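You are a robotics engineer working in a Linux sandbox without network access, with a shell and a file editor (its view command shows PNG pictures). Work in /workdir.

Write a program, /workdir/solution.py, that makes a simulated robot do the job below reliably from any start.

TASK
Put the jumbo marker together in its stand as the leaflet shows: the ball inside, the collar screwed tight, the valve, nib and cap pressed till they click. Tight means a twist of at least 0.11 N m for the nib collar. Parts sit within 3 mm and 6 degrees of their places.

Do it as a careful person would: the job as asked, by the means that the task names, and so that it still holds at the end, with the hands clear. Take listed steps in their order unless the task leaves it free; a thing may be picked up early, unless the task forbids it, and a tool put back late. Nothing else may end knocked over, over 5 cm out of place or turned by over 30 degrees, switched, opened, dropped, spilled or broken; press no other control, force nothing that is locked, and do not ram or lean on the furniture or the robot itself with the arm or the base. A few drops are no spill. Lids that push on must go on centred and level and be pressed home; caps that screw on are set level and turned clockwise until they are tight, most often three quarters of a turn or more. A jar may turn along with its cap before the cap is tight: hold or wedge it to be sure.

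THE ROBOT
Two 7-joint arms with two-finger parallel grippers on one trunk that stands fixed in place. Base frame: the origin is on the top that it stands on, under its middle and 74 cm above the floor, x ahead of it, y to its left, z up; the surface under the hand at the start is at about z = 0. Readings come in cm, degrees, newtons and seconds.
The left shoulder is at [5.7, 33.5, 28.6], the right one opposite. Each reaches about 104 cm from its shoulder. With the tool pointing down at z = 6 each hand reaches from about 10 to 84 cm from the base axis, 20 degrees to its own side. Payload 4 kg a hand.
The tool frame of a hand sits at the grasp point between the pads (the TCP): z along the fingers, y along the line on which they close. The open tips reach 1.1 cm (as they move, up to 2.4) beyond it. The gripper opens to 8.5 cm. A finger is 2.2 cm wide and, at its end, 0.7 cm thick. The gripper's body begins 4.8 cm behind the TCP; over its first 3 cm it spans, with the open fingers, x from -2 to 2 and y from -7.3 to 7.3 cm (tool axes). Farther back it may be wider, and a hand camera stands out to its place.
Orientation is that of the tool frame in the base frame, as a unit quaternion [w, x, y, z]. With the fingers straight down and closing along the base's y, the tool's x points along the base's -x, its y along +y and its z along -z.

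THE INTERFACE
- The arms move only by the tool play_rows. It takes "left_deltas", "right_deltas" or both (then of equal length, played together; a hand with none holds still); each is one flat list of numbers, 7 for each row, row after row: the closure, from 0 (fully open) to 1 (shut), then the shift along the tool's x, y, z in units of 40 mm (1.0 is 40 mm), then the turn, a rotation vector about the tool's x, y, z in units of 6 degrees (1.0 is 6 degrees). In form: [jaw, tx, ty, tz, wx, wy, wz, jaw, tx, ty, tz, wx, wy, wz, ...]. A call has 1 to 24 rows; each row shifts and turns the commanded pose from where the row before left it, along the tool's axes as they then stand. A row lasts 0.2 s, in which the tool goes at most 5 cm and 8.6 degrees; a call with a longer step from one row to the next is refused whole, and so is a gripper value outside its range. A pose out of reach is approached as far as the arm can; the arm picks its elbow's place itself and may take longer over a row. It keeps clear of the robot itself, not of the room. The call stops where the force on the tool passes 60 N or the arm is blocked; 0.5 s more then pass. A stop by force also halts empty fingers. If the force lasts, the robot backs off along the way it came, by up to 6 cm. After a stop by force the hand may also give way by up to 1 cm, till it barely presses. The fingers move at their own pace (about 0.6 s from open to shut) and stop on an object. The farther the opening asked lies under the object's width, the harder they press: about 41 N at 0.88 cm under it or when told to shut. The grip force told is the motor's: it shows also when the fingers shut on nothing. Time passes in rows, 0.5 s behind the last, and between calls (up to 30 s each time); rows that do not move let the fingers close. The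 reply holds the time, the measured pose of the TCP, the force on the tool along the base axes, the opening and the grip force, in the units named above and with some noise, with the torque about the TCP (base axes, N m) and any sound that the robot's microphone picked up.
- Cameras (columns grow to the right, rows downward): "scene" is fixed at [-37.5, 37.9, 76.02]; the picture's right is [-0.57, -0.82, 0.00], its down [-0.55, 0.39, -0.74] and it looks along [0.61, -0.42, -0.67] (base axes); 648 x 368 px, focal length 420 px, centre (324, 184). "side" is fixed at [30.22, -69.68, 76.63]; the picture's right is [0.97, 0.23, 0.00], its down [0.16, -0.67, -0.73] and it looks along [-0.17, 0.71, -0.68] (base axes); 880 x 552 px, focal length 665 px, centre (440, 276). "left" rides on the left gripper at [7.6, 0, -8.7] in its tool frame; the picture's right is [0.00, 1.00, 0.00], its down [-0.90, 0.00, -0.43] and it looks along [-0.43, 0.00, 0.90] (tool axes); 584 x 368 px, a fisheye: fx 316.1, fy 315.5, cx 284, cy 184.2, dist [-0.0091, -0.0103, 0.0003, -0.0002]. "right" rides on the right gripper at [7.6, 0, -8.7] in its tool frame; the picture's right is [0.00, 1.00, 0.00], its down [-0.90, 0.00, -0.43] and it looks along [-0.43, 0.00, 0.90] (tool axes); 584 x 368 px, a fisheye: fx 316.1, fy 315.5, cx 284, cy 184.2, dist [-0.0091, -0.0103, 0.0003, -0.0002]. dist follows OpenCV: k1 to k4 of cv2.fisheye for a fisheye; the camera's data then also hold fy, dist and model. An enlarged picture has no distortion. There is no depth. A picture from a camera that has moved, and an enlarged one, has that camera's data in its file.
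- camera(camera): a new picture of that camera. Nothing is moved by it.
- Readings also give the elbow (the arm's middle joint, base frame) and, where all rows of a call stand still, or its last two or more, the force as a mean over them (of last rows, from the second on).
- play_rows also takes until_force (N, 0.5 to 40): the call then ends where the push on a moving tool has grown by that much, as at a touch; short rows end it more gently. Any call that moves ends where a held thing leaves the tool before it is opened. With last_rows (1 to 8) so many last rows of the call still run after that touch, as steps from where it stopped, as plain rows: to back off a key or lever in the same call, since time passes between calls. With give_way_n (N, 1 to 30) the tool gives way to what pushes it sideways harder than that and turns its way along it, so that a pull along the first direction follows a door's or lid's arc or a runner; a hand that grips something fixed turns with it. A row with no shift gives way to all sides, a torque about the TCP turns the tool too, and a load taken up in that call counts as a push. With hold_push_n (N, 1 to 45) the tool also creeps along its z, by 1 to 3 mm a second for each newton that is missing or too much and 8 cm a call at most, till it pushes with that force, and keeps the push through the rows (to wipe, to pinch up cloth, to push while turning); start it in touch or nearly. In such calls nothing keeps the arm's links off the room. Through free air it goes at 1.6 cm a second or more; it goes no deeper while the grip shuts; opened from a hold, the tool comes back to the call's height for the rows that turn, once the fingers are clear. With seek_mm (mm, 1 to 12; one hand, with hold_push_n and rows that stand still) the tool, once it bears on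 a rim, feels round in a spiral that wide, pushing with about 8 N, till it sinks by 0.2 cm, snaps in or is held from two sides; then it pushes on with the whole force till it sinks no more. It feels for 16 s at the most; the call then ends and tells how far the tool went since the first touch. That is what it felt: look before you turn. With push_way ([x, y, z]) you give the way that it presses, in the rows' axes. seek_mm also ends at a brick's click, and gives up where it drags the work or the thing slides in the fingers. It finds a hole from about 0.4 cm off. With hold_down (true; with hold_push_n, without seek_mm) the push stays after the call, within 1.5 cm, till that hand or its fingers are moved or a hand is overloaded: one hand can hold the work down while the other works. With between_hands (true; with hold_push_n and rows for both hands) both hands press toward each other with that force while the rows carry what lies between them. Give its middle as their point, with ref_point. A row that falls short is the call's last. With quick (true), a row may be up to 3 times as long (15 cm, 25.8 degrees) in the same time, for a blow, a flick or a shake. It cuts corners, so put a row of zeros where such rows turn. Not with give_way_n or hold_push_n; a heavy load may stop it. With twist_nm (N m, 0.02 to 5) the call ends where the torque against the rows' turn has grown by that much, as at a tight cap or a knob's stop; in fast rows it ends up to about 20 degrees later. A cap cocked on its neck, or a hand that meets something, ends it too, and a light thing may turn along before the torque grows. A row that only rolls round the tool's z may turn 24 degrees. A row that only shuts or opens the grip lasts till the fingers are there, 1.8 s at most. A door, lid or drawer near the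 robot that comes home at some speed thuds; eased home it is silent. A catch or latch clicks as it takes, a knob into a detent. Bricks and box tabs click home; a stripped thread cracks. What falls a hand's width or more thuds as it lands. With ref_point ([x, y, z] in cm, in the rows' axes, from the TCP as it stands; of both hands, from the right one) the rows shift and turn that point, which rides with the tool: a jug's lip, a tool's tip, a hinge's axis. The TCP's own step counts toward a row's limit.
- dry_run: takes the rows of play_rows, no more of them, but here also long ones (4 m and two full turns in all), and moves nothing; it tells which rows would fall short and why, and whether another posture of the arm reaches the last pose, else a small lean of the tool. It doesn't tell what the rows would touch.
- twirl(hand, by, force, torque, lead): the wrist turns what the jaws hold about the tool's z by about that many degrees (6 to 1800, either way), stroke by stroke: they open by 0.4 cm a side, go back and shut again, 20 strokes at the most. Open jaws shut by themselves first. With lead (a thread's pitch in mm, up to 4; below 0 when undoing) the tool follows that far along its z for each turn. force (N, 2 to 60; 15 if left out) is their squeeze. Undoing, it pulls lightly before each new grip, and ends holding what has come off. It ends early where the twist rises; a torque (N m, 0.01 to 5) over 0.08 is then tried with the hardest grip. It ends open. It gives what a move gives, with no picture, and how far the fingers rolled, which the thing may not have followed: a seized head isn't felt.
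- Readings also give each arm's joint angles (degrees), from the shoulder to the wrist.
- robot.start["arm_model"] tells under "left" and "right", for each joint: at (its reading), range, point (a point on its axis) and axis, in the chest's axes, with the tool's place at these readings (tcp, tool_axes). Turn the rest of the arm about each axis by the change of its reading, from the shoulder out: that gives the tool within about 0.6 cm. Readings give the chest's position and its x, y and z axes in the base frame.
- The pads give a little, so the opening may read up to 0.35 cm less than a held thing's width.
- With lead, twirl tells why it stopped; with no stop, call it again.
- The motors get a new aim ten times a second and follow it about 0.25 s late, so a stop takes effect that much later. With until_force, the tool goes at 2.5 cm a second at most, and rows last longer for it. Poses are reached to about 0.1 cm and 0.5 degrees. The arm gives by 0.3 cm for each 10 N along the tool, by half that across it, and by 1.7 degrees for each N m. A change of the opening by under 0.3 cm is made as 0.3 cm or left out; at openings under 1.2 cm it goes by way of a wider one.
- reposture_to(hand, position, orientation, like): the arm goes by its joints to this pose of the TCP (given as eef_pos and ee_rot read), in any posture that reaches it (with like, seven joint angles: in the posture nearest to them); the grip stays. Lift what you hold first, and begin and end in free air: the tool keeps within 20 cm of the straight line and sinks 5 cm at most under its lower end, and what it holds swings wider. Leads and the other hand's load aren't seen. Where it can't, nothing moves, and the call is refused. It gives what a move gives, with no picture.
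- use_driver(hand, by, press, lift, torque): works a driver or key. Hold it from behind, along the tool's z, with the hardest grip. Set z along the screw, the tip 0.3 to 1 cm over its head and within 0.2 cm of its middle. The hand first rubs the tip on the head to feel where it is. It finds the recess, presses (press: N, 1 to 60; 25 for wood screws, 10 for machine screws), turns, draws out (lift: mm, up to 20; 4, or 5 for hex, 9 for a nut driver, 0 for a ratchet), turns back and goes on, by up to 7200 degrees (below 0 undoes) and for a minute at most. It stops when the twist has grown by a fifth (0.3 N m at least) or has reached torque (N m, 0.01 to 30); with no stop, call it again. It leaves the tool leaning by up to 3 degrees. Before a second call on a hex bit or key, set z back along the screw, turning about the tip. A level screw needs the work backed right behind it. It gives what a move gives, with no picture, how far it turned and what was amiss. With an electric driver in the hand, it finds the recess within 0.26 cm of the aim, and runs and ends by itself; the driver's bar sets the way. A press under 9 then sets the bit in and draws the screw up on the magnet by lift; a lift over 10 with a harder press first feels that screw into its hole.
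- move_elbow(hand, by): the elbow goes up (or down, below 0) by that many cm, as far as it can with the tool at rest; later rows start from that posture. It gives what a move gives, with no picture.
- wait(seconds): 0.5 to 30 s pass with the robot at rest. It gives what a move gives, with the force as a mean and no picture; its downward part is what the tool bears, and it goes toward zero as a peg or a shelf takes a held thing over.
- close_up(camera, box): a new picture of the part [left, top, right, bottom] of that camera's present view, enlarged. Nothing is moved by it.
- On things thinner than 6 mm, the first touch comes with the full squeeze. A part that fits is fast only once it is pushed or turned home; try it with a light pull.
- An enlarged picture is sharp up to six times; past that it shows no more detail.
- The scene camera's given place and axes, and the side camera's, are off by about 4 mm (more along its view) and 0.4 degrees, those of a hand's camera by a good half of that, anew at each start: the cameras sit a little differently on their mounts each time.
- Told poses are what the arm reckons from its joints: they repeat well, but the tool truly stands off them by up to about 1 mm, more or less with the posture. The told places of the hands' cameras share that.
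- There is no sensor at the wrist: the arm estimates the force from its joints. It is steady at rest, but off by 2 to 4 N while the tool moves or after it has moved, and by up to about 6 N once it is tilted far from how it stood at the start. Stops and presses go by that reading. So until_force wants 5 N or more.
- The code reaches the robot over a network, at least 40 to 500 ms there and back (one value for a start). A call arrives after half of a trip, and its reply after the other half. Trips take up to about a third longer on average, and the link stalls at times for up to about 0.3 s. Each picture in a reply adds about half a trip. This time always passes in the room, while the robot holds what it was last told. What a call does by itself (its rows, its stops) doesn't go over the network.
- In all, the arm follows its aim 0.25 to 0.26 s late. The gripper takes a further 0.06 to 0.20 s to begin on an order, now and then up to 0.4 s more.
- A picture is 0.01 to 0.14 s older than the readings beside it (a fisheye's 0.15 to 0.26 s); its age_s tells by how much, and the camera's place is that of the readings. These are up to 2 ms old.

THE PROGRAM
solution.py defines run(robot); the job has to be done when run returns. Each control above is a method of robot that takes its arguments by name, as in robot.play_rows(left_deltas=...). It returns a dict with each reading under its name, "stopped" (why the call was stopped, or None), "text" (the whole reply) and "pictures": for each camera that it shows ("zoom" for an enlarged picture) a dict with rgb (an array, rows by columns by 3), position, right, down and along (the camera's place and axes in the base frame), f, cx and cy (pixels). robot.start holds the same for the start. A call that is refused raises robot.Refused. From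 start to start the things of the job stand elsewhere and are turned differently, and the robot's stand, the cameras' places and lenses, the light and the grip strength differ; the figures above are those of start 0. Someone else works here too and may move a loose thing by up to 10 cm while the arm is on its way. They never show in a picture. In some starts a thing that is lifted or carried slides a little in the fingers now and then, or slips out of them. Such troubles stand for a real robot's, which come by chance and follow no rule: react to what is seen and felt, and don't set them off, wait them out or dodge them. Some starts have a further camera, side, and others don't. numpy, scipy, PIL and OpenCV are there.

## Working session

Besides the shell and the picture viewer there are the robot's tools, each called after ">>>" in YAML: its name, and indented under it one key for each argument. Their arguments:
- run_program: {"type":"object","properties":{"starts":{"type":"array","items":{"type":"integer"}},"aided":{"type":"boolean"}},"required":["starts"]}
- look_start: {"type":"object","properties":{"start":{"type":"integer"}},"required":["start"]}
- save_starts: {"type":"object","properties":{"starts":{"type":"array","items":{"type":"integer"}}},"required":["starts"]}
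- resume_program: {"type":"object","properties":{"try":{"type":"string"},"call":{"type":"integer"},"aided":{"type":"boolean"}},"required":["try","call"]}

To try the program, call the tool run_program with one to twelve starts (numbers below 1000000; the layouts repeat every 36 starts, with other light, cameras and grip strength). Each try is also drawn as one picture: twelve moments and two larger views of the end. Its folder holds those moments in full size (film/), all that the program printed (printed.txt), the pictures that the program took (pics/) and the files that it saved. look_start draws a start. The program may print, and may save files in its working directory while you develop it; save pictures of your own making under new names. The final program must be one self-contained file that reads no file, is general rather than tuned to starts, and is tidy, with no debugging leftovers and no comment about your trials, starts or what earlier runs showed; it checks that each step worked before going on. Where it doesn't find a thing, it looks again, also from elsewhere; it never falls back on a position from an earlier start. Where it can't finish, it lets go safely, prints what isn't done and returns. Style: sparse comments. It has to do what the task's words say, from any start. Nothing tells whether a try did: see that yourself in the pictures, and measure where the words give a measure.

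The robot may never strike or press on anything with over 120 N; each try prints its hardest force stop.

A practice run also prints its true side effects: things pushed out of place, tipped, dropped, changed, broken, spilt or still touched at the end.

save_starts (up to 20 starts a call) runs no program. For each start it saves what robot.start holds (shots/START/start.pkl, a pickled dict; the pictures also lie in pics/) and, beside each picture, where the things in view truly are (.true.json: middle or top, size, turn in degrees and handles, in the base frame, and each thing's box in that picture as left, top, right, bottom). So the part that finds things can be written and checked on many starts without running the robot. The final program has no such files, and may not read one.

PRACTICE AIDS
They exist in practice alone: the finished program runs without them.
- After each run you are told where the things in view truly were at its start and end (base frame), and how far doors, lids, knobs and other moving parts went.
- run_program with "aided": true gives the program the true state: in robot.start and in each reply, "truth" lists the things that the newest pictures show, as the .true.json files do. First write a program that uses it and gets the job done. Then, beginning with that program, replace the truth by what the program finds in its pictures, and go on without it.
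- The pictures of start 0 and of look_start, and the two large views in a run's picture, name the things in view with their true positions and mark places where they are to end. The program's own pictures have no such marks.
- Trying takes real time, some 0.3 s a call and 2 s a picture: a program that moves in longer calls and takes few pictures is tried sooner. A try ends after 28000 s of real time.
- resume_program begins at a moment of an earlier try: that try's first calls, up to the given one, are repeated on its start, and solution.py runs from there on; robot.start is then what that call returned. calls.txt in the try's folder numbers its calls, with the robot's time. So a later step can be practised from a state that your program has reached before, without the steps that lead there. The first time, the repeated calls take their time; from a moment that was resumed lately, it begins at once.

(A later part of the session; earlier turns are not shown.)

>>> run_program:
  starts: [180,181,182,183,184,185,186,187,188,189]
  aided: true

```text
start 180: the program crashed; ended at 70 s after 41 calls; force stops 0; side effects: mk ball on the floor; picture: runs/027_start180/film.png
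truly, at the start (base frame, cm): mixing ball middle [21.6, 20.5, 2.9], turned -78.0 degrees; pump valve middle [3.1, 21.9, 1.0], turned -25.0 degrees; nib collar middle [14.3, -11.6, 2.5], turned 82.0 degrees; felt nib middle [15.7, 15.6, 1.8], turned -98.0 degrees; jumbo cap middle [28.8, -26.9, 1.4], turned 89.0 degrees; jumbo marker leaflet middle [50.3, 15.7, 13.3], turned -77.0 degrees; marker barrel middle [17.8, 4.3, 7.4], turned -78.0 degrees; parts block middle [16.6, 19.4, 1.8], turned -78.0 degrees; marker stand middle [17.8, 4.3, 3.2], turned -78.0 degrees; marker parts board middle [21.7, 5.2, 0.6], turned -78.0 degrees
truly, at the end (base frame, cm): mixing ball middle [32.7, 147.2, -73.4], turned 57.0 degrees; pump valve middle [3.1, 21.9, 1.0], turned -25.0 degrees; nib collar middle [14.3, -11.6, 2.5], turned 82.0 degrees; felt nib middle [15.7, 15.6, 1.8], turned -98.0 degrees; jumbo cap middle [28.8, -26.9, 1.4], turned 89.0 degrees; jumbo marker leaflet middle [50.3, 15.7, 13.3], turned -77.0 degrees; marker barrel middle [17.8, 4.3, 7.4], turned -78.0 degrees; marker stand middle [17.8, 4.3, 3.2], turned -78.0 degrees; marker parts board middle [21.7, 5.2, 0.6], turned -78.0 degrees; parts block middle [16.5, 19.4, 1.8], turned -78.0 degrees
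Traceback (most recent call last):
  File "solution.py", line 1866, in run
    try: plain_run(spy)
         ~~~~~~~~~^^^^^
  File "solution.py", line 1805, in run
    job.look_at(job.nearer_hands(near)[0], near, [(heading(a, -70), 0) for a in range(0, 360, 30)])
    ~~~~~~~~~~~^^^^^^^^^^^^^^^^^^^^^^^^^^^^^^^^^^^^^^^^^^^^^^^^^^^^^^^^^^^^^^^^^^^^^^^^^^^^^^^^^^^^
  File "solution.py", line 1256, in look_at
    self.travel(hand, goals, 1.0)
    ~~~~~~~~~~~^^^^^^^^^^^^^^^^^^
  File "solution.py", line 1113, in travel
    raise NoWay(f"the {hand} arm finds no way")
<run_path>.NoWay: the left arm finds no way

start 181: the program crashed; ended at 69 s after 49 calls; force stops 0; side effects: mk ball on the floor; picture: runs/027_start181/film.png
truly, at the start (base frame, cm): mixing ball middle [28.2, 16.0, 2.9], turned -94.0 degrees; pump valve middle [24.9, 21.1, 2.1], turned 124.0 degrees; nib collar middle [9.0, -12.4, 1.3], turned 134.0 degrees; felt nib middle [16.2, 25.7, 1.8], turned -143.0 degrees; jumbo cap middle [22.8, -20.7, 2.6], turned -106.0 degrees; jumbo marker leaflet middle [50.9, 4.1, 13.3], turned -86.0 degrees; marker barrel middle [20.0, 1.5, 7.4], turned -94.0 degrees; marker parts board middle [24.0, 1.2, 0.6], turned -94.0 degrees; marker stand middle [20.0, 1.5, 3.2], turned -94.0 degrees
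truly, at the end (base frame, cm): mixing ball middle [50.2, 60.6, -73.4], turned -29.0 degrees; pump valve middle [20.0, 20.5, 2.2], turned 14.0 degrees; nib collar middle [9.0, -12.4, 1.3], turned 134.0 degrees; felt nib middle [16.2, 25.7, 1.8], turned -143.0 degrees; jumbo cap middle [22.8, -20.7, 2.6], turned -106.0 degrees; jumbo marker leaflet middle [50.9, 4.1, 13.3], turned -86.0 degrees; marker barrel middle [20.0, 1.5, 7.4], turned -94.0 degrees; parts block middle [23.0, 16.3, 1.8], turned -94.0 degrees; marker parts board middle [24.0, 1.2, 0.6], turned -94.0 degrees; marker stand middle [20.0, 1.5, 3.2], turned -94.0 degrees
Traceback (most recent call last):
  File "solution.py", line 1866, in run
    try: plain_run(spy)
         ~~~~~~~~~^^^^^
  File "solution.py", line 1805, in run
    job.look_at(job.nearer_hands(near)[0], near, [(heading(a, -70), 0) for a in range(0, 360, 30)])
    ~~~~~~~~~~~^^^^^^^^^^^^^^^^^^^^^^^^^^^^^^^^^^^^^^^^^^^^^^^^^^^^^^^^^^^^^^^^^^^^^^^^^^^^^^^^^^^^
  File "solution.py", line 1256, in look_at
    self.travel(hand, goals, 1.0)
    ~~~~~~~~~~~^^^^^^^^^^^^^^^^^^
  File "solution.py", line 1113, in travel
    raise NoWay(f"the {hand} arm finds no way")
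<run_path>.NoWay: the left arm finds no way

start 182: the program crashed; ended at 69 s after 49 calls; force stops 0; side effects: mk ball on the floor; picture: runs/027_start182/film.png
truly, at the start (base frame, cm): mixing ball middle [28.0, 13.7, 2.9], turned -98.0 degrees; pump valve middle [19.3, -7.7, 2.1], turned -150.0 degrees; nib collar middle [13.6, -17.3, 2.5], turned -109.0 degrees; felt nib middle [24.8, -3.6, 1.8], turned -178.0 degrees; jumbo cap middle [20.8, -12.7, 2.6], turned 63.0 degrees; jumbo marker leaflet middle [50.2, -2.4, 13.3], turned -107.0 degrees; window handle middle [69.9, 1.3, 68.7], turned to 0.0 degrees (shut 0.0, open 90.0); gift box middle [42.1, -67.6, 36.6], turned -98.0 degrees; marker barrel middle [18.8, -0.2, 7.4], turned -98.0 degrees
truly, at the end (base frame, cm): pump valve middle [19.3, -7.7, 2.1], turned -150.0 degrees; nib collar middle [13.6, -17.3, 2.5], turned -109.0 degrees; felt nib middle [24.8, -3.6, 1.8], turned -178.0 degrees; jumbo cap middle [20.8, -12.7, 2.6], turned 63.0 degrees; jumbo marker leaflet middle [50.2, -2.4, 13.3], turned -107.0 degrees; marker barrel middle [18.8, -0.2, 7.4], turned -98.0 degrees; parts block middle [22.9, 14.4, 1.8], turned -98.0 degrees; marker parts board middle [22.8, -0.7, 0.6], turned -98.0 degrees; marker stand middle [18.8, -0.2, 3.2], turned -98.0 degrees
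truly, parts that move: window handle turns from 0 (shut) to 90 (open) degrees: 0 at the start, 0 to 0 on the way, 0 at the end
Traceback (most recent call last):
  File "solution.py", line 1866, in run
    try: plain_run(spy)
         ~~~~~~~~~^^^^^
  File "solution.py", line 1805, in run
    job.look_at(job.nearer_hands(near)[0], near, [(heading(a, -70), 0) for a in range(0, 360, 30)])
    ~~~~~~~~~~~^^^^^^^^^^^^^^^^^^^^^^^^^^^^^^^^^^^^^^^^^^^^^^^^^^^^^^^^^^^^^^^^^^^^^^^^^^^^^^^^^^^^
  File "solution.py", line 1256, in look_at
    self.travel(hand, goals, 1.0)
    ~~~~~~~~~~~^^^^^^^^^^^^^^^^^^
  File "solution.py", line 1113, in travel
    raise NoWay(f"the {hand} arm finds no way")
<run_path>.NoWay: the left arm finds no way

start 183: the program ran to its end; ended at 84 s after 51 calls; force stops 0; side effects: none; picture: runs/027_start183/film.png
truly, at the start (base frame, cm): mixing ball middle [21.2, 16.7, 2.9], turned -85.0 degrees; pump valve middle [22.8, -9.2, 2.1], turned -24.0 degrees; nib collar middle [15.8, -6.8, 2.5], turned 158.0 degrees; felt nib middle [22.5, -5.2, 1.8], turned 146.0 degrees; jumbo cap middle [28.4, -21.3, 2.6], turned 152.0 degrees; gift box middle [53.4, -59.2, 36.6], turned -85.0 degrees; jumbo marker leaflet middle [48.6, 9.2, 13.3], turned -85.0 degrees; window handle middle [64.7, 14.3, 68.7], turned to 0.0 degrees (shut 0.0, open 90.0); marker barrel middle [15.4, 1.1, 7.4], turned -85.0 degrees
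truly, at the end (base frame, cm): mixing ball middle [20.5, 15.1, 3.0], turned -85.0 degrees; pump valve middle [22.8, -9.2, 2.1], turned -24.0 degrees; nib collar middle [15.8, -6.8, 2.5], turned 158.0 degrees; felt nib middle [22.5, -5.2, 1.8], turned 146.0 degrees; jumbo cap middle [28.4, -21.3, 2.6], turned 152.0 degrees; marker barrel middle [15.4, 1.1, 7.4], turned -85.0 degrees; marker stand middle [15.4, 1.1, 3.2], turned -85.0 degrees; parts block middle [16.0, 16.3, 1.8], turned -85.0 degrees; marker parts board middle [19.3, 1.5, 0.6], turned -85.0 degrees; jumbo marker leaflet middle [48.6, 9.2, 13.3], turned -85.0 degrees
truly, parts that move: window handle turns from 0 (shut) to 90 (open) degrees: 0 at the start, 0 to 0 on the way, 0 at the end

start 184: the program ran to its end; ended at 71 s after 45 calls; force stops 0; side effects: none; picture: runs/027_start184/film.png
truly, at the start (base frame, cm): mixing ball middle [29.2, 22.0, 2.9], turned -94.0 degrees; pump valve middle [14.5, -2.7, 2.1], turned -6.0 degrees; nib collar middle [22.2, 14.9, 2.5], turned -71.0 degrees; felt nib middle [18.9, -2.2, 1.8], turned 132.0 degrees; jumbo cap middle [23.5, -13.6, 2.6], turned -49.0 degrees; jumbo marker leaflet middle [52.1, -4.8, 13.3], turned -89.0 degrees; marker barrel middle [21.0, 7.5, 7.4], turned -94.0 degrees; parts block middle [24.0, 22.3, 1.8], turned -94.0 degrees; marker parts board middle [25.0, 7.2, 0.6], turned -94.0 degrees; marker stand middle [21.0, 7.5, 3.2], turned -94.0 degrees
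truly, at the end (base frame, cm): mixing ball middle [23.1, 53.9, 0.6], turned -103.0 degrees; pump valve middle [14.5, -2.7, 2.1], turned -6.0 degrees; nib collar middle [22.2, 14.9, 2.5], turned -71.0 degrees; felt nib middle [18.9, -2.2, 1.8], turned 132.0 degrees; jumbo cap middle [23.5, -13.6, 2.6], turned -49.0 degrees; parts block middle [23.9, 22.3, 1.8], turned -94.0 degrees; marker barrel middle [21.0, 7.5, 7.4], turned -94.0 degrees; jumbo marker leaflet middle [52.1, -4.8, 13.3], turned -89.0 degrees; marker stand middle [21.0, 7.5, 3.2], turned -94.0 degrees; marker parts board middle [25.0, 7.2, 0.6], turned -94.0 degrees

start 185: the program ran to its end; ended at 72 s after 50 calls; force stops 0; side effects: none; picture: runs/027_start185/film.png
truly, at the start (base frame, cm): mixing ball middle [25.1, 15.0, 2.9], turned -88.0 degrees; pump valve middle [24.2, 6.4, 2.2], turned -102.0 degrees; nib collar middle [22.9, -27.3, 1.3], turned -70.0 degrees; felt nib middle [6.0, -13.4, 0.6], turned -156.0 degrees; jumbo cap middle [20.6, 6.2, 2.6], turned -82.0 degrees; jumbo marker leaflet middle [51.1, -5.0, 13.3], turned -79.0 degrees; marker barrel middle [18.5, -0.2, 7.4], turned -88.0 degrees; parts block middle [19.9, 14.8, 1.8], turned -88.0 degrees; marker stand middle [18.5, -0.2, 3.2], turned -88.0 degrees; marker parts board middle [22.4, -0.1, 0.6], turned -88.0 degrees
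truly, at the end (base frame, cm): mixing ball middle [24.7, 14.1, 3.0], turned 93.0 degrees; pump valve middle [24.2, 6.4, 2.2], turned -102.0 degrees; nib collar middle [22.9, -27.3, 1.3], turned -70.0 degrees; felt nib middle [6.0, -13.4, 0.6], turned -156.0 degrees; jumbo cap middle [20.6, 6.2, 2.6], turned -82.0 degrees; parts block middle [19.9, 14.8, 1.8], turned -88.0 degrees; marker barrel middle [18.5, -0.2, 7.4], turned -88.0 degrees; marker stand middle [18.5, -0.2, 3.2], turned -88.0 degrees; marker parts board middle [22.4, -0.1, 0.6], turned -88.0 degrees; jumbo marker leaflet middle [51.1, -5.0, 13.3], turned -79.0 degrees

start 186: the program ran to its end; ended at 67 s after 49 calls; force stops 0; side effects: none; picture: runs/027_start186/film.png
truly, at the start (base frame, cm): mixing ball middle [30.8, 8.1, 2.9], turned -121.0 degrees; pump valve middle [25.8, 23.8, 0.9], turned 114.0 degrees; nib collar middle [11.1, -8.4, 2.5], turned -164.0 degrees; felt nib middle [18.9, 16.3, 1.8], turned 164.0 degrees; jumbo cap middle [11.8, -24.4, 2.6], turned 137.0 degrees; jumbo marker leaflet middle [46.7, -15.6, 13.3], turned -118.0 degrees; marker barrel middle [16.9, -1.0, 7.4], turned -121.0 degrees; parts block middle [26.4, 10.8, 1.8], turned -121.0 degrees; marker parts board middle [20.3, -3.1, 0.6], turned -121.0 degrees; marker stand middle [16.9, -1.0, 3.2], turned -121.0 degrees; window handle middle [64.3, -19.9, 68.7], turned to 0.0 degrees (shut 0.0, open 90.0)
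truly, at the end (base frame, cm): mixing ball middle [42.1, 22.7, 0.6], turned -56.0 degrees; pump valve middle [25.8, 23.8, 0.9], turned 114.0 degrees; nib collar middle [11.1, -8.4, 2.5], turned -164.0 degrees; felt nib middle [18.9, 16.3, 1.8], turned 164.0 degrees; jumbo cap middle [11.8, -24.4, 2.6], turned 137.0 degrees; parts block middle [26.4, 10.8, 1.8], turned -121.0 degrees; jumbo marker leaflet middle [46.7, -15.6, 13.3], turned -118.0 degrees; marker barrel middle [16.9, -1.0, 7.4], turned -121.0 degrees; marker parts board middle [20.3, -3.1, 0.6], turned -121.0 degrees; marker stand middle [16.9, -1.0, 3.2], turned -121.0 degrees
truly, parts that move: window handle turns from 0 (shut) to 90 (open) degrees: 0 at the start, 0 to 0 on the way, 0 at the end

start 187: the program ran to its end; ended at 151 s after 65 calls; force stops 0; side effects: none; picture: runs/027_start187/film.png
truly, at the start (base frame, cm): mixing ball middle [23.3, -2.2, 2.9], turned -35.0 degrees; pump valve middle [28.9, -8.2, 2.1], turned -58.0 degrees; nib collar middle [50.1, -28.7, 2.5], turned -127.0 degrees; felt nib middle [13.3, -12.2, 1.8], turned -175.0 degrees; jumbo cap middle [57.7, -24.6, 2.0], turned -85.0 degrees; jumbo marker leaflet middle [54.0, 5.5, 13.3], turned -39.0 degrees; marker barrel middle [31.4, -16.7, 7.4], turned -35.0 degrees; marker stand middle [31.4, -16.7, 3.2], turned -35.0 degrees; marker parts board middle [33.7, -13.5, 0.6], turned -35.0 degrees; window handle middle [53.5, 29.3, 68.7], turned to 0.0 degrees (shut 0.0, open 90.0)
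truly, at the end (base frame, cm): mixing ball middle [23.5, -5.4, 3.0], turned -35.0 degrees; pump valve middle [28.9, -8.2, 2.1], turned -58.0 degrees; nib collar middle [50.1, -28.7, 2.5], turned -127.0 degrees; felt nib middle [13.3, -12.2, 1.8], turned -175.0 degrees; jumbo cap middle [57.7, -24.6, 2.0], turned -85.0 degrees; parts block middle [20.3, -6.4, 1.8], turned -35.0 degrees; marker barrel middle [31.4, -16.7, 7.4], turned -35.0 degrees; marker stand middle [31.4, -16.7, 3.2], turned -35.0 degrees; marker parts board middle [33.7, -13.5, 0.6], turned -35.0 degrees; jumbo marker leaflet middle [54.0, 5.5, 13.3], turned -39.0 degrees; window handle middle [53.5, 29.3, 68.7], turned to 0.0 degrees (shut 0.0, open 90.0)
truly, parts that move: window handle turns from 0 (shut) to 90 (open) degrees: 0 at the start, 0 to 0 on the way, 0 at the end; window sash turns from 0 (shut) to 80 (open) degrees: 0 at the start, 0 to 0 on the way, 0 at the end

start 188: the program ran to its end; ended at 81 s after 50 calls; force stops 0; side effects: none; picture: runs/027_start188/film.png
truly, at the start (base frame, cm): mixing ball middle [27.2, 12.2, 2.9], turned -97.0 degrees; pump valve middle [10.9, 18.3, 0.9], turned 174.0 degrees; nib collar middle [21.6, -9.2, 2.5], turned 123.0 degrees; felt nib middle [23.2, 22.6, 1.4], turned 77.0 degrees; jumbo cap middle [14.2, -14.4, 2.6], turned -47.0 degrees; jumbo marker leaflet middle [50.6, -3.0, 13.3], turned -94.0 degrees; marker barrel middle [18.2, -1.9, 7.4], turned -97.0 degrees; marker parts board middle [22.2, -2.3, 0.6], turned -97.0 degrees; marker stand middle [18.2, -1.9, 3.2], turned -97.0 degrees; parts block middle [22.0, 12.8, 1.8], turned -97.0 degrees
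truly, at the end (base frame, cm): mixing ball middle [21.4, 2.4, 1.8], turned -96.0 degrees; pump valve middle [10.9, 18.3, 0.9], turned 174.0 degrees; nib collar middle [21.6, -9.2, 2.5], turned 123.0 degrees; felt nib middle [23.2, 22.6, 1.4], turned 77.0 degrees; jumbo cap middle [14.2, -14.4, 2.6], turned -47.0 degrees; marker barrel middle [18.2, -1.9, 7.4], turned -97.0 degrees; marker stand middle [18.2, -1.9, 3.2], turned -97.0 degrees; marker parts board middle [22.2, -2.3, 0.6], turned -97.0 degrees; parts block middle [22.0, 12.8, 1.8], turned -97.0 degrees; jumbo marker leaflet middle [50.6, -3.0, 13.3], turned -94.0 degrees

start 189: the program ran to its end; ended at 54 s after 45 calls; force stops 0; side effects: none; picture: runs/027_start189/film.png
truly, at the start (base frame, cm): mixing ball middle [33.1, 13.4, 2.9], turned -103.0 degrees; pump valve middle [23.0, 25.7, 1.6], turned 68.0 degrees; nib collar middle [13.2, -20.1, 2.5], turned 127.0 degrees; felt nib middle [14.6, 19.4, 0.6], turned 169.0 degrees; jumbo cap middle [25.6, -12.4, 2.6], turned 43.0 degrees; jumbo marker leaflet middle [53.4, -9.4, 13.3], turned -112.0 degrees; marker barrel middle [22.8, 0.4, 7.4], turned -103.0 degrees; marker parts board middle [26.7, -0.5, 0.6], turned -103.0 degrees; marker stand middle [22.8, 0.4, 3.2], turned -103.0 degrees; parts block middle [28.0, 14.6, 1.8], turned -103.0 degrees
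truly, at the end (base frame, cm): mixing ball middle [32.3, 14.0, 3.0], turned -102.0 degrees; pump valve middle [23.0, 25.7, 1.6], turned 68.0 degrees; nib collar middle [13.2, -20.1, 2.5], turned 127.0 degrees; felt nib middle [14.6, 19.4, 0.6], turned 169.0 degrees; jumbo cap middle [25.6, -12.4, 2.6], turned 43.0 degrees; parts block middle [28.0, 14.6, 1.8], turned -103.0 degrees; marker barrel middle [22.8, 0.4, 7.4], turned -103.0 degrees; marker stand middle [22.8, 0.4, 3.2], turned -103.0 degrees; marker parts board middle [26.7, -0.5, 0.6], turned -103.0 degrees; jumbo marker leaflet middle [53.4, -9.4, 13.3], turned -112.0 degrees
```

```bash
cd /workdir && wc -l src/*.py dbg.py 2>/dev/null; ls; cat tools/mk.sh
```

```text
  194 src/cell.py
   60 src/dbg.py
  743 src/job.py
  342 src/kin.py
  120 src/plan.py
  387 src/vis.py
   21 src/x_ball.py
 1867 total
__pycache__
data
old
pics
runs
shots
solution.py
src
start0
tools
#!/bin/bash
# mk.sh [extra dev files]: builds the development solution.py
cd /workdir; cat src/kin.py src/vis.py src/cell.py src/plan.py src/job.py "$@" src/dbg.py > solution.py; python3 -m py_compile solution.py
```

```bash
cd /workdir && cat src/kin.py
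```

```text
"""Puts the jumbo marker together: ball, valve, collar, nib, cap. Lengths in cm."""
import math
from collections import namedtuple
from contextlib import contextmanager, suppress
from copy import copy
from itertools import product

import cv2
import numpy as np
from scipy.linalg import block_diag
from scipy.spatial.transform import Rotation

UP = np.array([0.0, 0.0, 1.0])
HANDS = ("left", "right")
OTHER = {"left": "right", "right": "left"}
FULL_GAP = 8.53
LENS = np.array([7.6, 0.0, -8.7])
LENS_WAY = np.array([-0.43, 0.0, 0.903])

Goal = namedtuple("Goal", "p r cost onward note posture", defaults=(0.0, (), None, None))


class Trouble(Exception):
    pass


class NoWay(Trouble):
    pass


# ---------------------------------------------------------------- geometry

def unit(v):
    v = np.asarray(v, float)
    return v / np.linalg.norm(v, axis=-1, keepdims=True)


def heading(azimuth, elevation=0.0):
    a, e = math.radians(azimuth), math.radians(elevation)
    return np.array([math.cos(a) * math.cos(e), math.sin(a) * math.cos(e), math.sin(e)])


def azimuth_of(v):
    return math.degrees(math.atan2(v[1], v[0]))


def angle_between(a, b):
    return math.degrees(math.acos(np.clip(unit(a) @ unit(b), -1, 1)))


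def spin(axis, degrees):
    return Rotation.from_rotvec(unit(axis) * math.radians(degrees)).as_matrix()


def swing(a, b):
    """The shortest rotation that takes direction a to direction b."""
    n = np.cross(a, b)
    return spin(n, angle_between(a, b)) if np.linalg.norm(n) > 1e-9 else np.eye(3)


def frame(z, x=None):
    z = unit(z)
    x = np.eye(3)[np.argmin(abs(z))] if x is None else np.asarray(x, float)
    x = unit(x - z * (x @ z))
    return np.column_stack([x, np.cross(z, x), z])


def flat(v):
    return np.array([v[0], v[1], 0.0])


def turns(axis, angles):
    k = np.cross(np.eye(3), axis)
    return np.eye(3) + np.sin(angles)[:, None, None] * k + (1 - np.cos(angles))[:, None, None] * (k @ k)


def wrap(a):
    return (a + np.pi) % (2 * np.pi) - np.pi


# ---------------------------------------------------------------- the robot's shape

def tip_reach(gap):
    return float(np.interp(gap, [0, 3, 5, 7, 8.5], [2.4, 2.38, 2.15, 1.7, 1.1]))


def hand_spheres(gap):
    """Rows of x, y, z, radius in the tool frame."""
    g, tip = gap / 2, tip_reach(gap)
    knuckle = np.interp(gap, [0, 3, 8.5], [5.5, 5.9, 6.4]), np.interp(gap, [0, 3, 8.5], [-6.3, -7.1, -8.9])
    s = [(x, k * (g + 0.35), tip - 0.35, 0.36) for k in (-1, 1) for x in (-0.75, 0, 0.75)]
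    s += [(x, k * (g + y), tip - 0.05, 0.05) for k in (-1, 1) for x in (-1.05, 1.05) for y in (0.05, 0.65)]
    s += [(x, k * (g + 0.68), tip - z, 0.7) for k in (-1, 1) for x in (-0.45, 0.45) for z in (1.25, 2.2, 3.1)]
    for k in (-1, 1):
        s += [(x, k * (g + y), tip - z, 0.95) for x in (-0.55, 0.55) for y, z in ((0.8, 4.4), (2.4, 5.0))]
        s += [(0, k * (knuckle[0] * t + (g + 2.4) * (1 - t)), knuckle[1] * t + (tip - 5) * (1 - t), 1.45)
              for t in (0.35, 0.7, 1)]
        s += [(0, k * (g / 2 + 1.1), -5.6, 2.0), (0, k * 2.2, -7.8, 2.4), (-4.3, k * 0.6, -9.4, 1.7),
              (5.5, k * 2.7, -15.2, 2.3)]
    s += [(0, 0, z, 4.1) for z in (-12.5, -16, -19.5, -23)]
    s += [(-4.3, 0, -11.2, 2.0), (8.0, 0, -9.9, 2.1), (5.0, 0, -11.5, 1.2), (5.5, 0, -15.2, 2.3)]
    return np.array(s, float)


class Arm:
    """Kinematics from the robot's arm model. Joint angles in radians, many postures at once."""

    def __init__(self, model, chest):
        self.limits = np.radians(model["range"])
        self.axes, self.points = unit(model["axis"]), np.array(model["point"]) + chest
        self.tcp, self.tool = np.array(model["tcp"]) + chest, np.array(model["tool_axes"]).T
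        self.tool = Rotation.from_matrix(self.tool).as_matrix()
        p, r, points, axes = self.forward(-np.radians(model["at"])[None])
        self.tcp, self.tool, self.points, self.axes = p[0], r[0], points[0], axes[0]
        self.signs = np.sign([a[1] if i % 2 else a[2] for i, a in enumerate(self.axes)])
        self.foot = flat(self.points[0])
        self.shoulder = self.foot + UP * self.points[1, 2]
        self.upper, self.fore, self.hand = np.diff([*self.points[[1, 3, 5], 2], self.tcp[2]])

    def forward(self, q):
        r, t = np.tile(np.eye(3), (len(q), 1, 1)), np.zeros((len(q), 3))
        points, axes = np.empty((len(q), 7, 3)), np.empty((len(q), 7, 3))
        for i in range(7):
            points[:, i], axes[:, i] = r @ self.points[i] + t, r @ self.axes[i]
            r = r @ turns(self.axes[i], q[:, i])
            t = points[:, i] - r @ self.points[i]
        return r @ self.tcp + t, r @ self.tool, points, axes

    def refine(self, q, p, r, steps=4):
        for step in range(steps + 1):
            at, rot, points, axes = self.forward(q)
            miss = np.hstack([p - at, 30 * Rotation.from_matrix(r @ rot.transpose(0, 2, 1)).as_rotvec()])
            if step == steps:
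                return q, np.linalg.norm(miss, axis=1) < 0.1
            jac = np.concatenate([np.cross(axes, at[:, None] - points), 30 * axes], 2)
            q = q + (jac @ np.linalg.solve(jac.transpose(0, 2, 1) @ jac + 0.05 * np.eye(6), miss[..., None]))[..., 0]

    def postures(self, p, r):
        """Postures that reach a pose, all round the elbow's circle."""
        line = p - r[:, 2] * self.hand - self.shoulder
        d = np.linalg.norm(line)
        bend = (d * d - self.upper ** 2 - self.fore ** 2) / (2 * self.upper * self.fore)
        if not math.cos(self.limits[3, 1]) < bend < 0.97:
            return np.empty((0, 7))
        along = (d * d + self.upper ** 2 - self.fore ** 2) / (2 * d)
        ring, swivel = frame(line, UP + [1e-3, 0, 0]), np.radians(np.arange(-84, 85, 12))[:, None]
        out = np.cos(swivel) * ring[:, 0] + np.sin(swivel) * ring[:, 1]
        upper = unit(along * ring[:, 2] + math.sqrt(self.upper ** 2 - along ** 2) * out)
        hinge = unit(np.cross(upper, line))
        first = np.stack([np.cross(hinge, upper), hinge, upper], 2)
        last = (first @ spin([0, 1, 0], math.degrees(math.acos(bend)))).transpose(0, 2, 1) @ r @ self.tool.T

        def both_ways(m):
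            a = np.stack([np.arctan2(m[:, 1, 2], m[:, 0, 2]), np.arccos(np.clip(m[:, 2, 2], -1, 1)),
                          np.arctan2(m[:, 2, 1], -m[:, 2, 0])], 1)
            return a, a * [1, -1, 1] + [np.pi, 0, np.pi]

        elbow = np.full((len(swivel), 1), math.acos(bend))
        q = np.vstack([np.hstack([a, elbow, b]) for a in both_ways(first) for b in both_ways(last)])
        q = wrap(q * self.signs)
        q = q[self.slack(q) > 0]
        if len(q):
            q, reached = self.refine(q, p, r, 3)
            q = q[reached]
        return q

    def slack(self, q):
        """Degrees left to the nearest joint limit."""
        return np.degrees(np.minimum(q - self.limits[:, 0], self.limits[:, 1] - q).min(1))

    def oddness(self, q):
        """Over 0 where the hand points up or the elbow hangs under the arm, which the robot's own planner shuns."""
        _, r, points, _ = self.forward(q)
        line, elbow = unit(points[:, 5] - points[:, 1]), points[:, 3] - points[:, 1]
        return np.maximum(r[:, 2, 2] - 0.08, -unit(elbow - line * (elbow * line).sum(1, keepdims=True))[:, 2])

    def arched(self, start, goal, lift):
        """Postures from start to goal that take the tool along an arch over the straight line."""
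        t = np.linspace(0, 1, int(abs(goal - start).max() / 0.5) + 4)[1:-1, None]
        q, (a, b) = start + t * (goal - start), self.forward(np.array([start, goal]))[0]
        q, _ = self.refine(q, a + t * (b - a) + UP * lift * np.sin(np.pi * t), self.forward(q)[1], 8)
        return [*np.clip(q, self.limits[:, 0] + 0.06, self.limits[:, 1] - 0.06), goal]

    def column(self):
        found = Obstacles()
        found.capsule(self.foot, self.shoulder, 4.9)
        found.capsule(self.shoulder, self.shoulder, 7.4)
        return found

    def spheres(self, q, tool_spheres):
        p, r, points, _ = self.forward(q)
        joints = points[:, [1, 3, 5]]
        links = [(0, 0.25, 5.3), (0, 0.42, 5.0), (0, 0.6, 5.0), (0, 0.8, 5.6), (1, 0, 7.0), (1, 0.25, 5.5),
                 (1, 0.45, 4.5), (1, 0.65, 4.2), (1, 0.82, 4.8), (1, 1, 5.8)]
        arm = np.stack([joints[:, i] * (1 - t) + joints[:, i + 1] * t for i, t, _ in links], 1)
        hand = p[:, None] + tool_spheres[:, :3] @ r.transpose(0, 2, 1)
        return arm, np.array([link[2] for link in links]), hand


class Obstacles:
    """Boxes, capsules and cylinders to keep clear of."""

    def __init__(self, *others):
        self.boxes = [b for o in others for b in o.boxes]
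        self.capsules = [c for o in others for c in o.capsules]
        self.cylinders = [c for o in others for c in o.cylinders]

    def box(self, centre, axes, half, margin=0.0):
        self.boxes.append((np.asarray(centre, float), axes, np.asarray(half, float), margin))

    def capsule(self, a, b, radius):
        self.capsules.append((np.asarray(a, float), np.asarray(b, float) - a + 1e-6, radius))

    def cylinder(self, a, b, radius):
        self.cylinders.append(((a + b) / 2, unit(b - a), np.linalg.norm(b - a) / 2, radius))

    def distance(self, points):
        shape, points = points.shape[:-1], points.reshape(-1, 3)
        best = np.full(len(points), 1e3)
        for centre, axes, half, margin in self.boxes:
            d = abs((points - centre) @ axes) - half
            out = np.maximum(d, 0)
            inside = np.minimum(np.maximum(np.maximum(d[:, 0], d[:, 1]), d[:, 2]), 0)
            best = np.minimum(best, np.sqrt(np.einsum("ij,ij->i", out, out)) + inside - margin)
        for a, way, radius in self.capsules:
            d = points - a
            d = d - np.clip(d @ way / (way @ way), 0, 1)[:, None] * way
            best = np.minimum(best, np.sqrt(np.einsum("ij,ij->i", d, d)) - radius)
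        for middle, axis, half, radius in self.cylinders:
            d = points - middle
            along = d @ axis
            side, end = np.sqrt(abs(np.einsum("ij,ij->i", d, d) - along ** 2)) - radius, abs(along) - half
            best = np.minimum(best, np.hypot(np.maximum(side, 0), np.maximum(end, 0)) + np.minimum(np.maximum(side, end), 0))
        return best.reshape(shape)

    def clearance(self, centres, radii):
        return (self.distance(centres) - radii).min(-1)

    def passing(self, a, b):
        """How near the straight line from a to b comes."""
        return self.distance(np.linspace(a, b, 40)).min(0)


class Space:
    """Where one arm may go, with a given hand shape, among given obstacles."""

    def __init__(self, arm, obstacles, tool_spheres):
        self.arm, self.obstacles, self.tool_spheres, self.column = arm, obstacles, tool_spheres, arm.column()

    def hand_clearance(self, p, r):
        hand = p[..., None, :] + self.tool_spheres[:, :3] @ np.swapaxes(r, -1, -2)
        return Obstacles(self.obstacles, self.column).clearance(hand, self.tool_spheres[:, 3])

    def arm_clearance(self, q):
        links, radii, hand = self.arm.spheres(q, self.tool_spheres)
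        big = self.tool_spheres[:, 3] > 1.6
        own = np.linalg.norm(hand[:, big, None] - links[:, None, :4], axis=-1)
        own = (own - self.tool_spheres[big, 3, None] - radii[:4]).min((1, 2))
        return np.minimum.reduce([self.obstacles.clearance(links, radii) - 1.0, own,
                                  self.column.clearance(links[:, 5:], radii[5:])])

    def clearance(self, q):
        return np.minimum(self.arm_clearance(q), self.hand_clearance(*self.arm.forward(q)[:2]))

    def postures(self, p, r, onward=()):
        """The clear postures for a pose from which the onward poses are in reach too, and how awkward each is."""
        q = self.arm.postures(p, r)
        if not len(q):
            return q, np.empty(0)
        room, spare = self.arm_clearance(q), self.arm.slack(q)
        for pose in onward:
            then, reached = self.arm.refine(q, *pose)
            room = np.minimum(room, np.where(reached, self.arm_clearance(then), -1))
            spare = np.minimum(spare, self.arm.slack(then))
        cost = np.maximum(0, 6 - room) * 0.5 + np.maximum(0, 20 - spare) * 0.1 + abs(q[:, 0]) * 0.4
        cost += np.maximum(0, 0.3 - abs(q[:, 5])) * 6 + (q[:, 5] < 0) * 1.0 + abs(q[:, 2]) * 0.3
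        cost += np.maximum(0, -self.arm.forward(q)[2][:, 3, 0]) * 0.1 + np.maximum(0, self.arm.oddness(q)) * 10
        good = (room > 0.3) & (spare > 4)
        return q[good], cost[good]

    def ranked(self, goals, start, room=0.5, count=4):
        """The goals that can be reached, each with its best posture and its full cost; the cheapest come first."""
        found = []
        for goal in sorted(goals, key=lambda goal: goal.cost):
            if len(found) >= count and goal.cost + 1.5 > found[0].cost:
                break
            if self.hand_clearance(goal.p, goal.r) > room:
                q, cost = self.postures(goal.p, goal.r, goal.onward)
                if len(q):
                    cost = cost + goal.cost + 0.4 * np.linalg.norm(q - start, axis=1)
                    found.append(goal._replace(cost=cost.min(), posture=q[cost.argmin()]))
                    found.sort(key=lambda goal: goal.cost)
        return found

    def route(self, start, goal, rng, leash, odd, refused):
        """Postures to pass through so that straight moves of the joints stay clear; None if there are none.

        The tool keeps within the leash of the straight line; the arm shuns odder postures and those that were refused.
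        """
        ends, lever, line = np.array([start, goal]), np.array([1, 1, 0.8, 0.9, 0.5, 0.5, 0.2]), Obstacles()
        room, odd = self.clearance(ends) - 0.15, odd + max(0, self.arm.oddness(ends).max())
        line.capsule(*self.arm.forward(ends)[0], leash)

        def apart(a, b):
            return np.linalg.norm((a - b) * lever, axis=-1)

        def free(a, b):
            q = np.linspace(a, b, int(abs((b - a) * lever).sum() / 0.035) + 2)
            need = np.minimum(2, (room + 3 * apart(q[:, None], ends)).min(1))
            if any(apart(q, shunned).min() < min(0.25, 0.9 * apart(start, shunned)) for shunned in refused):
                return False
            return (self.arm.oddness(q).max() < odd and line.distance(self.arm.forward(q)[0]).max() < 0
                    and all((self.clearance(q[::step]) > need[::step]).all() for step in (7, 1)))

        def shortened(path):
            short, i = [], 0
            while i < len(path) - 1:
                i = next(j for j in range(len(path) - 1, i, -1) if j == i + 1 or free(path[i], path[j]))
                short.append(path[i])
            return short

        for path in [goal], *(self.arm.arched(start, goal, lift) for lift in (4, 8, 14)):
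            if all(map(free, [start, *path], path)):
                return shortened([start, *path])
        low = np.maximum(np.minimum(start, goal) - 0.9, self.arm.limits[:, 0] + 0.1)
        high = np.minimum(np.maximum(start, goal) + 0.9, self.arm.limits[:, 1] - 0.1)
        trees = [[start]], [[goal]]

        def nearest(tree, q):
            return tree[apart(np.array([branch[-1] for branch in tree]), q).argmin()]

        for k in range(600):
            mine, theirs = trees[k % 2], trees[1 - k % 2]
            q = rng.uniform(low, high)
            branch = nearest(mine, q)
            q = branch[-1] + (q - branch[-1]) * min(1, rng.uniform(0.1, 0.9) / apart(q, branch[-1]))
            if free(branch[-1], q):
                mine.append(branch + [q])
                rest = nearest(theirs, q)
                if free(q, rest[-1]):
                    return shortened((mine[-1] + rest[::-1])[::1 - 2 * (k % 2)])
        return None
```

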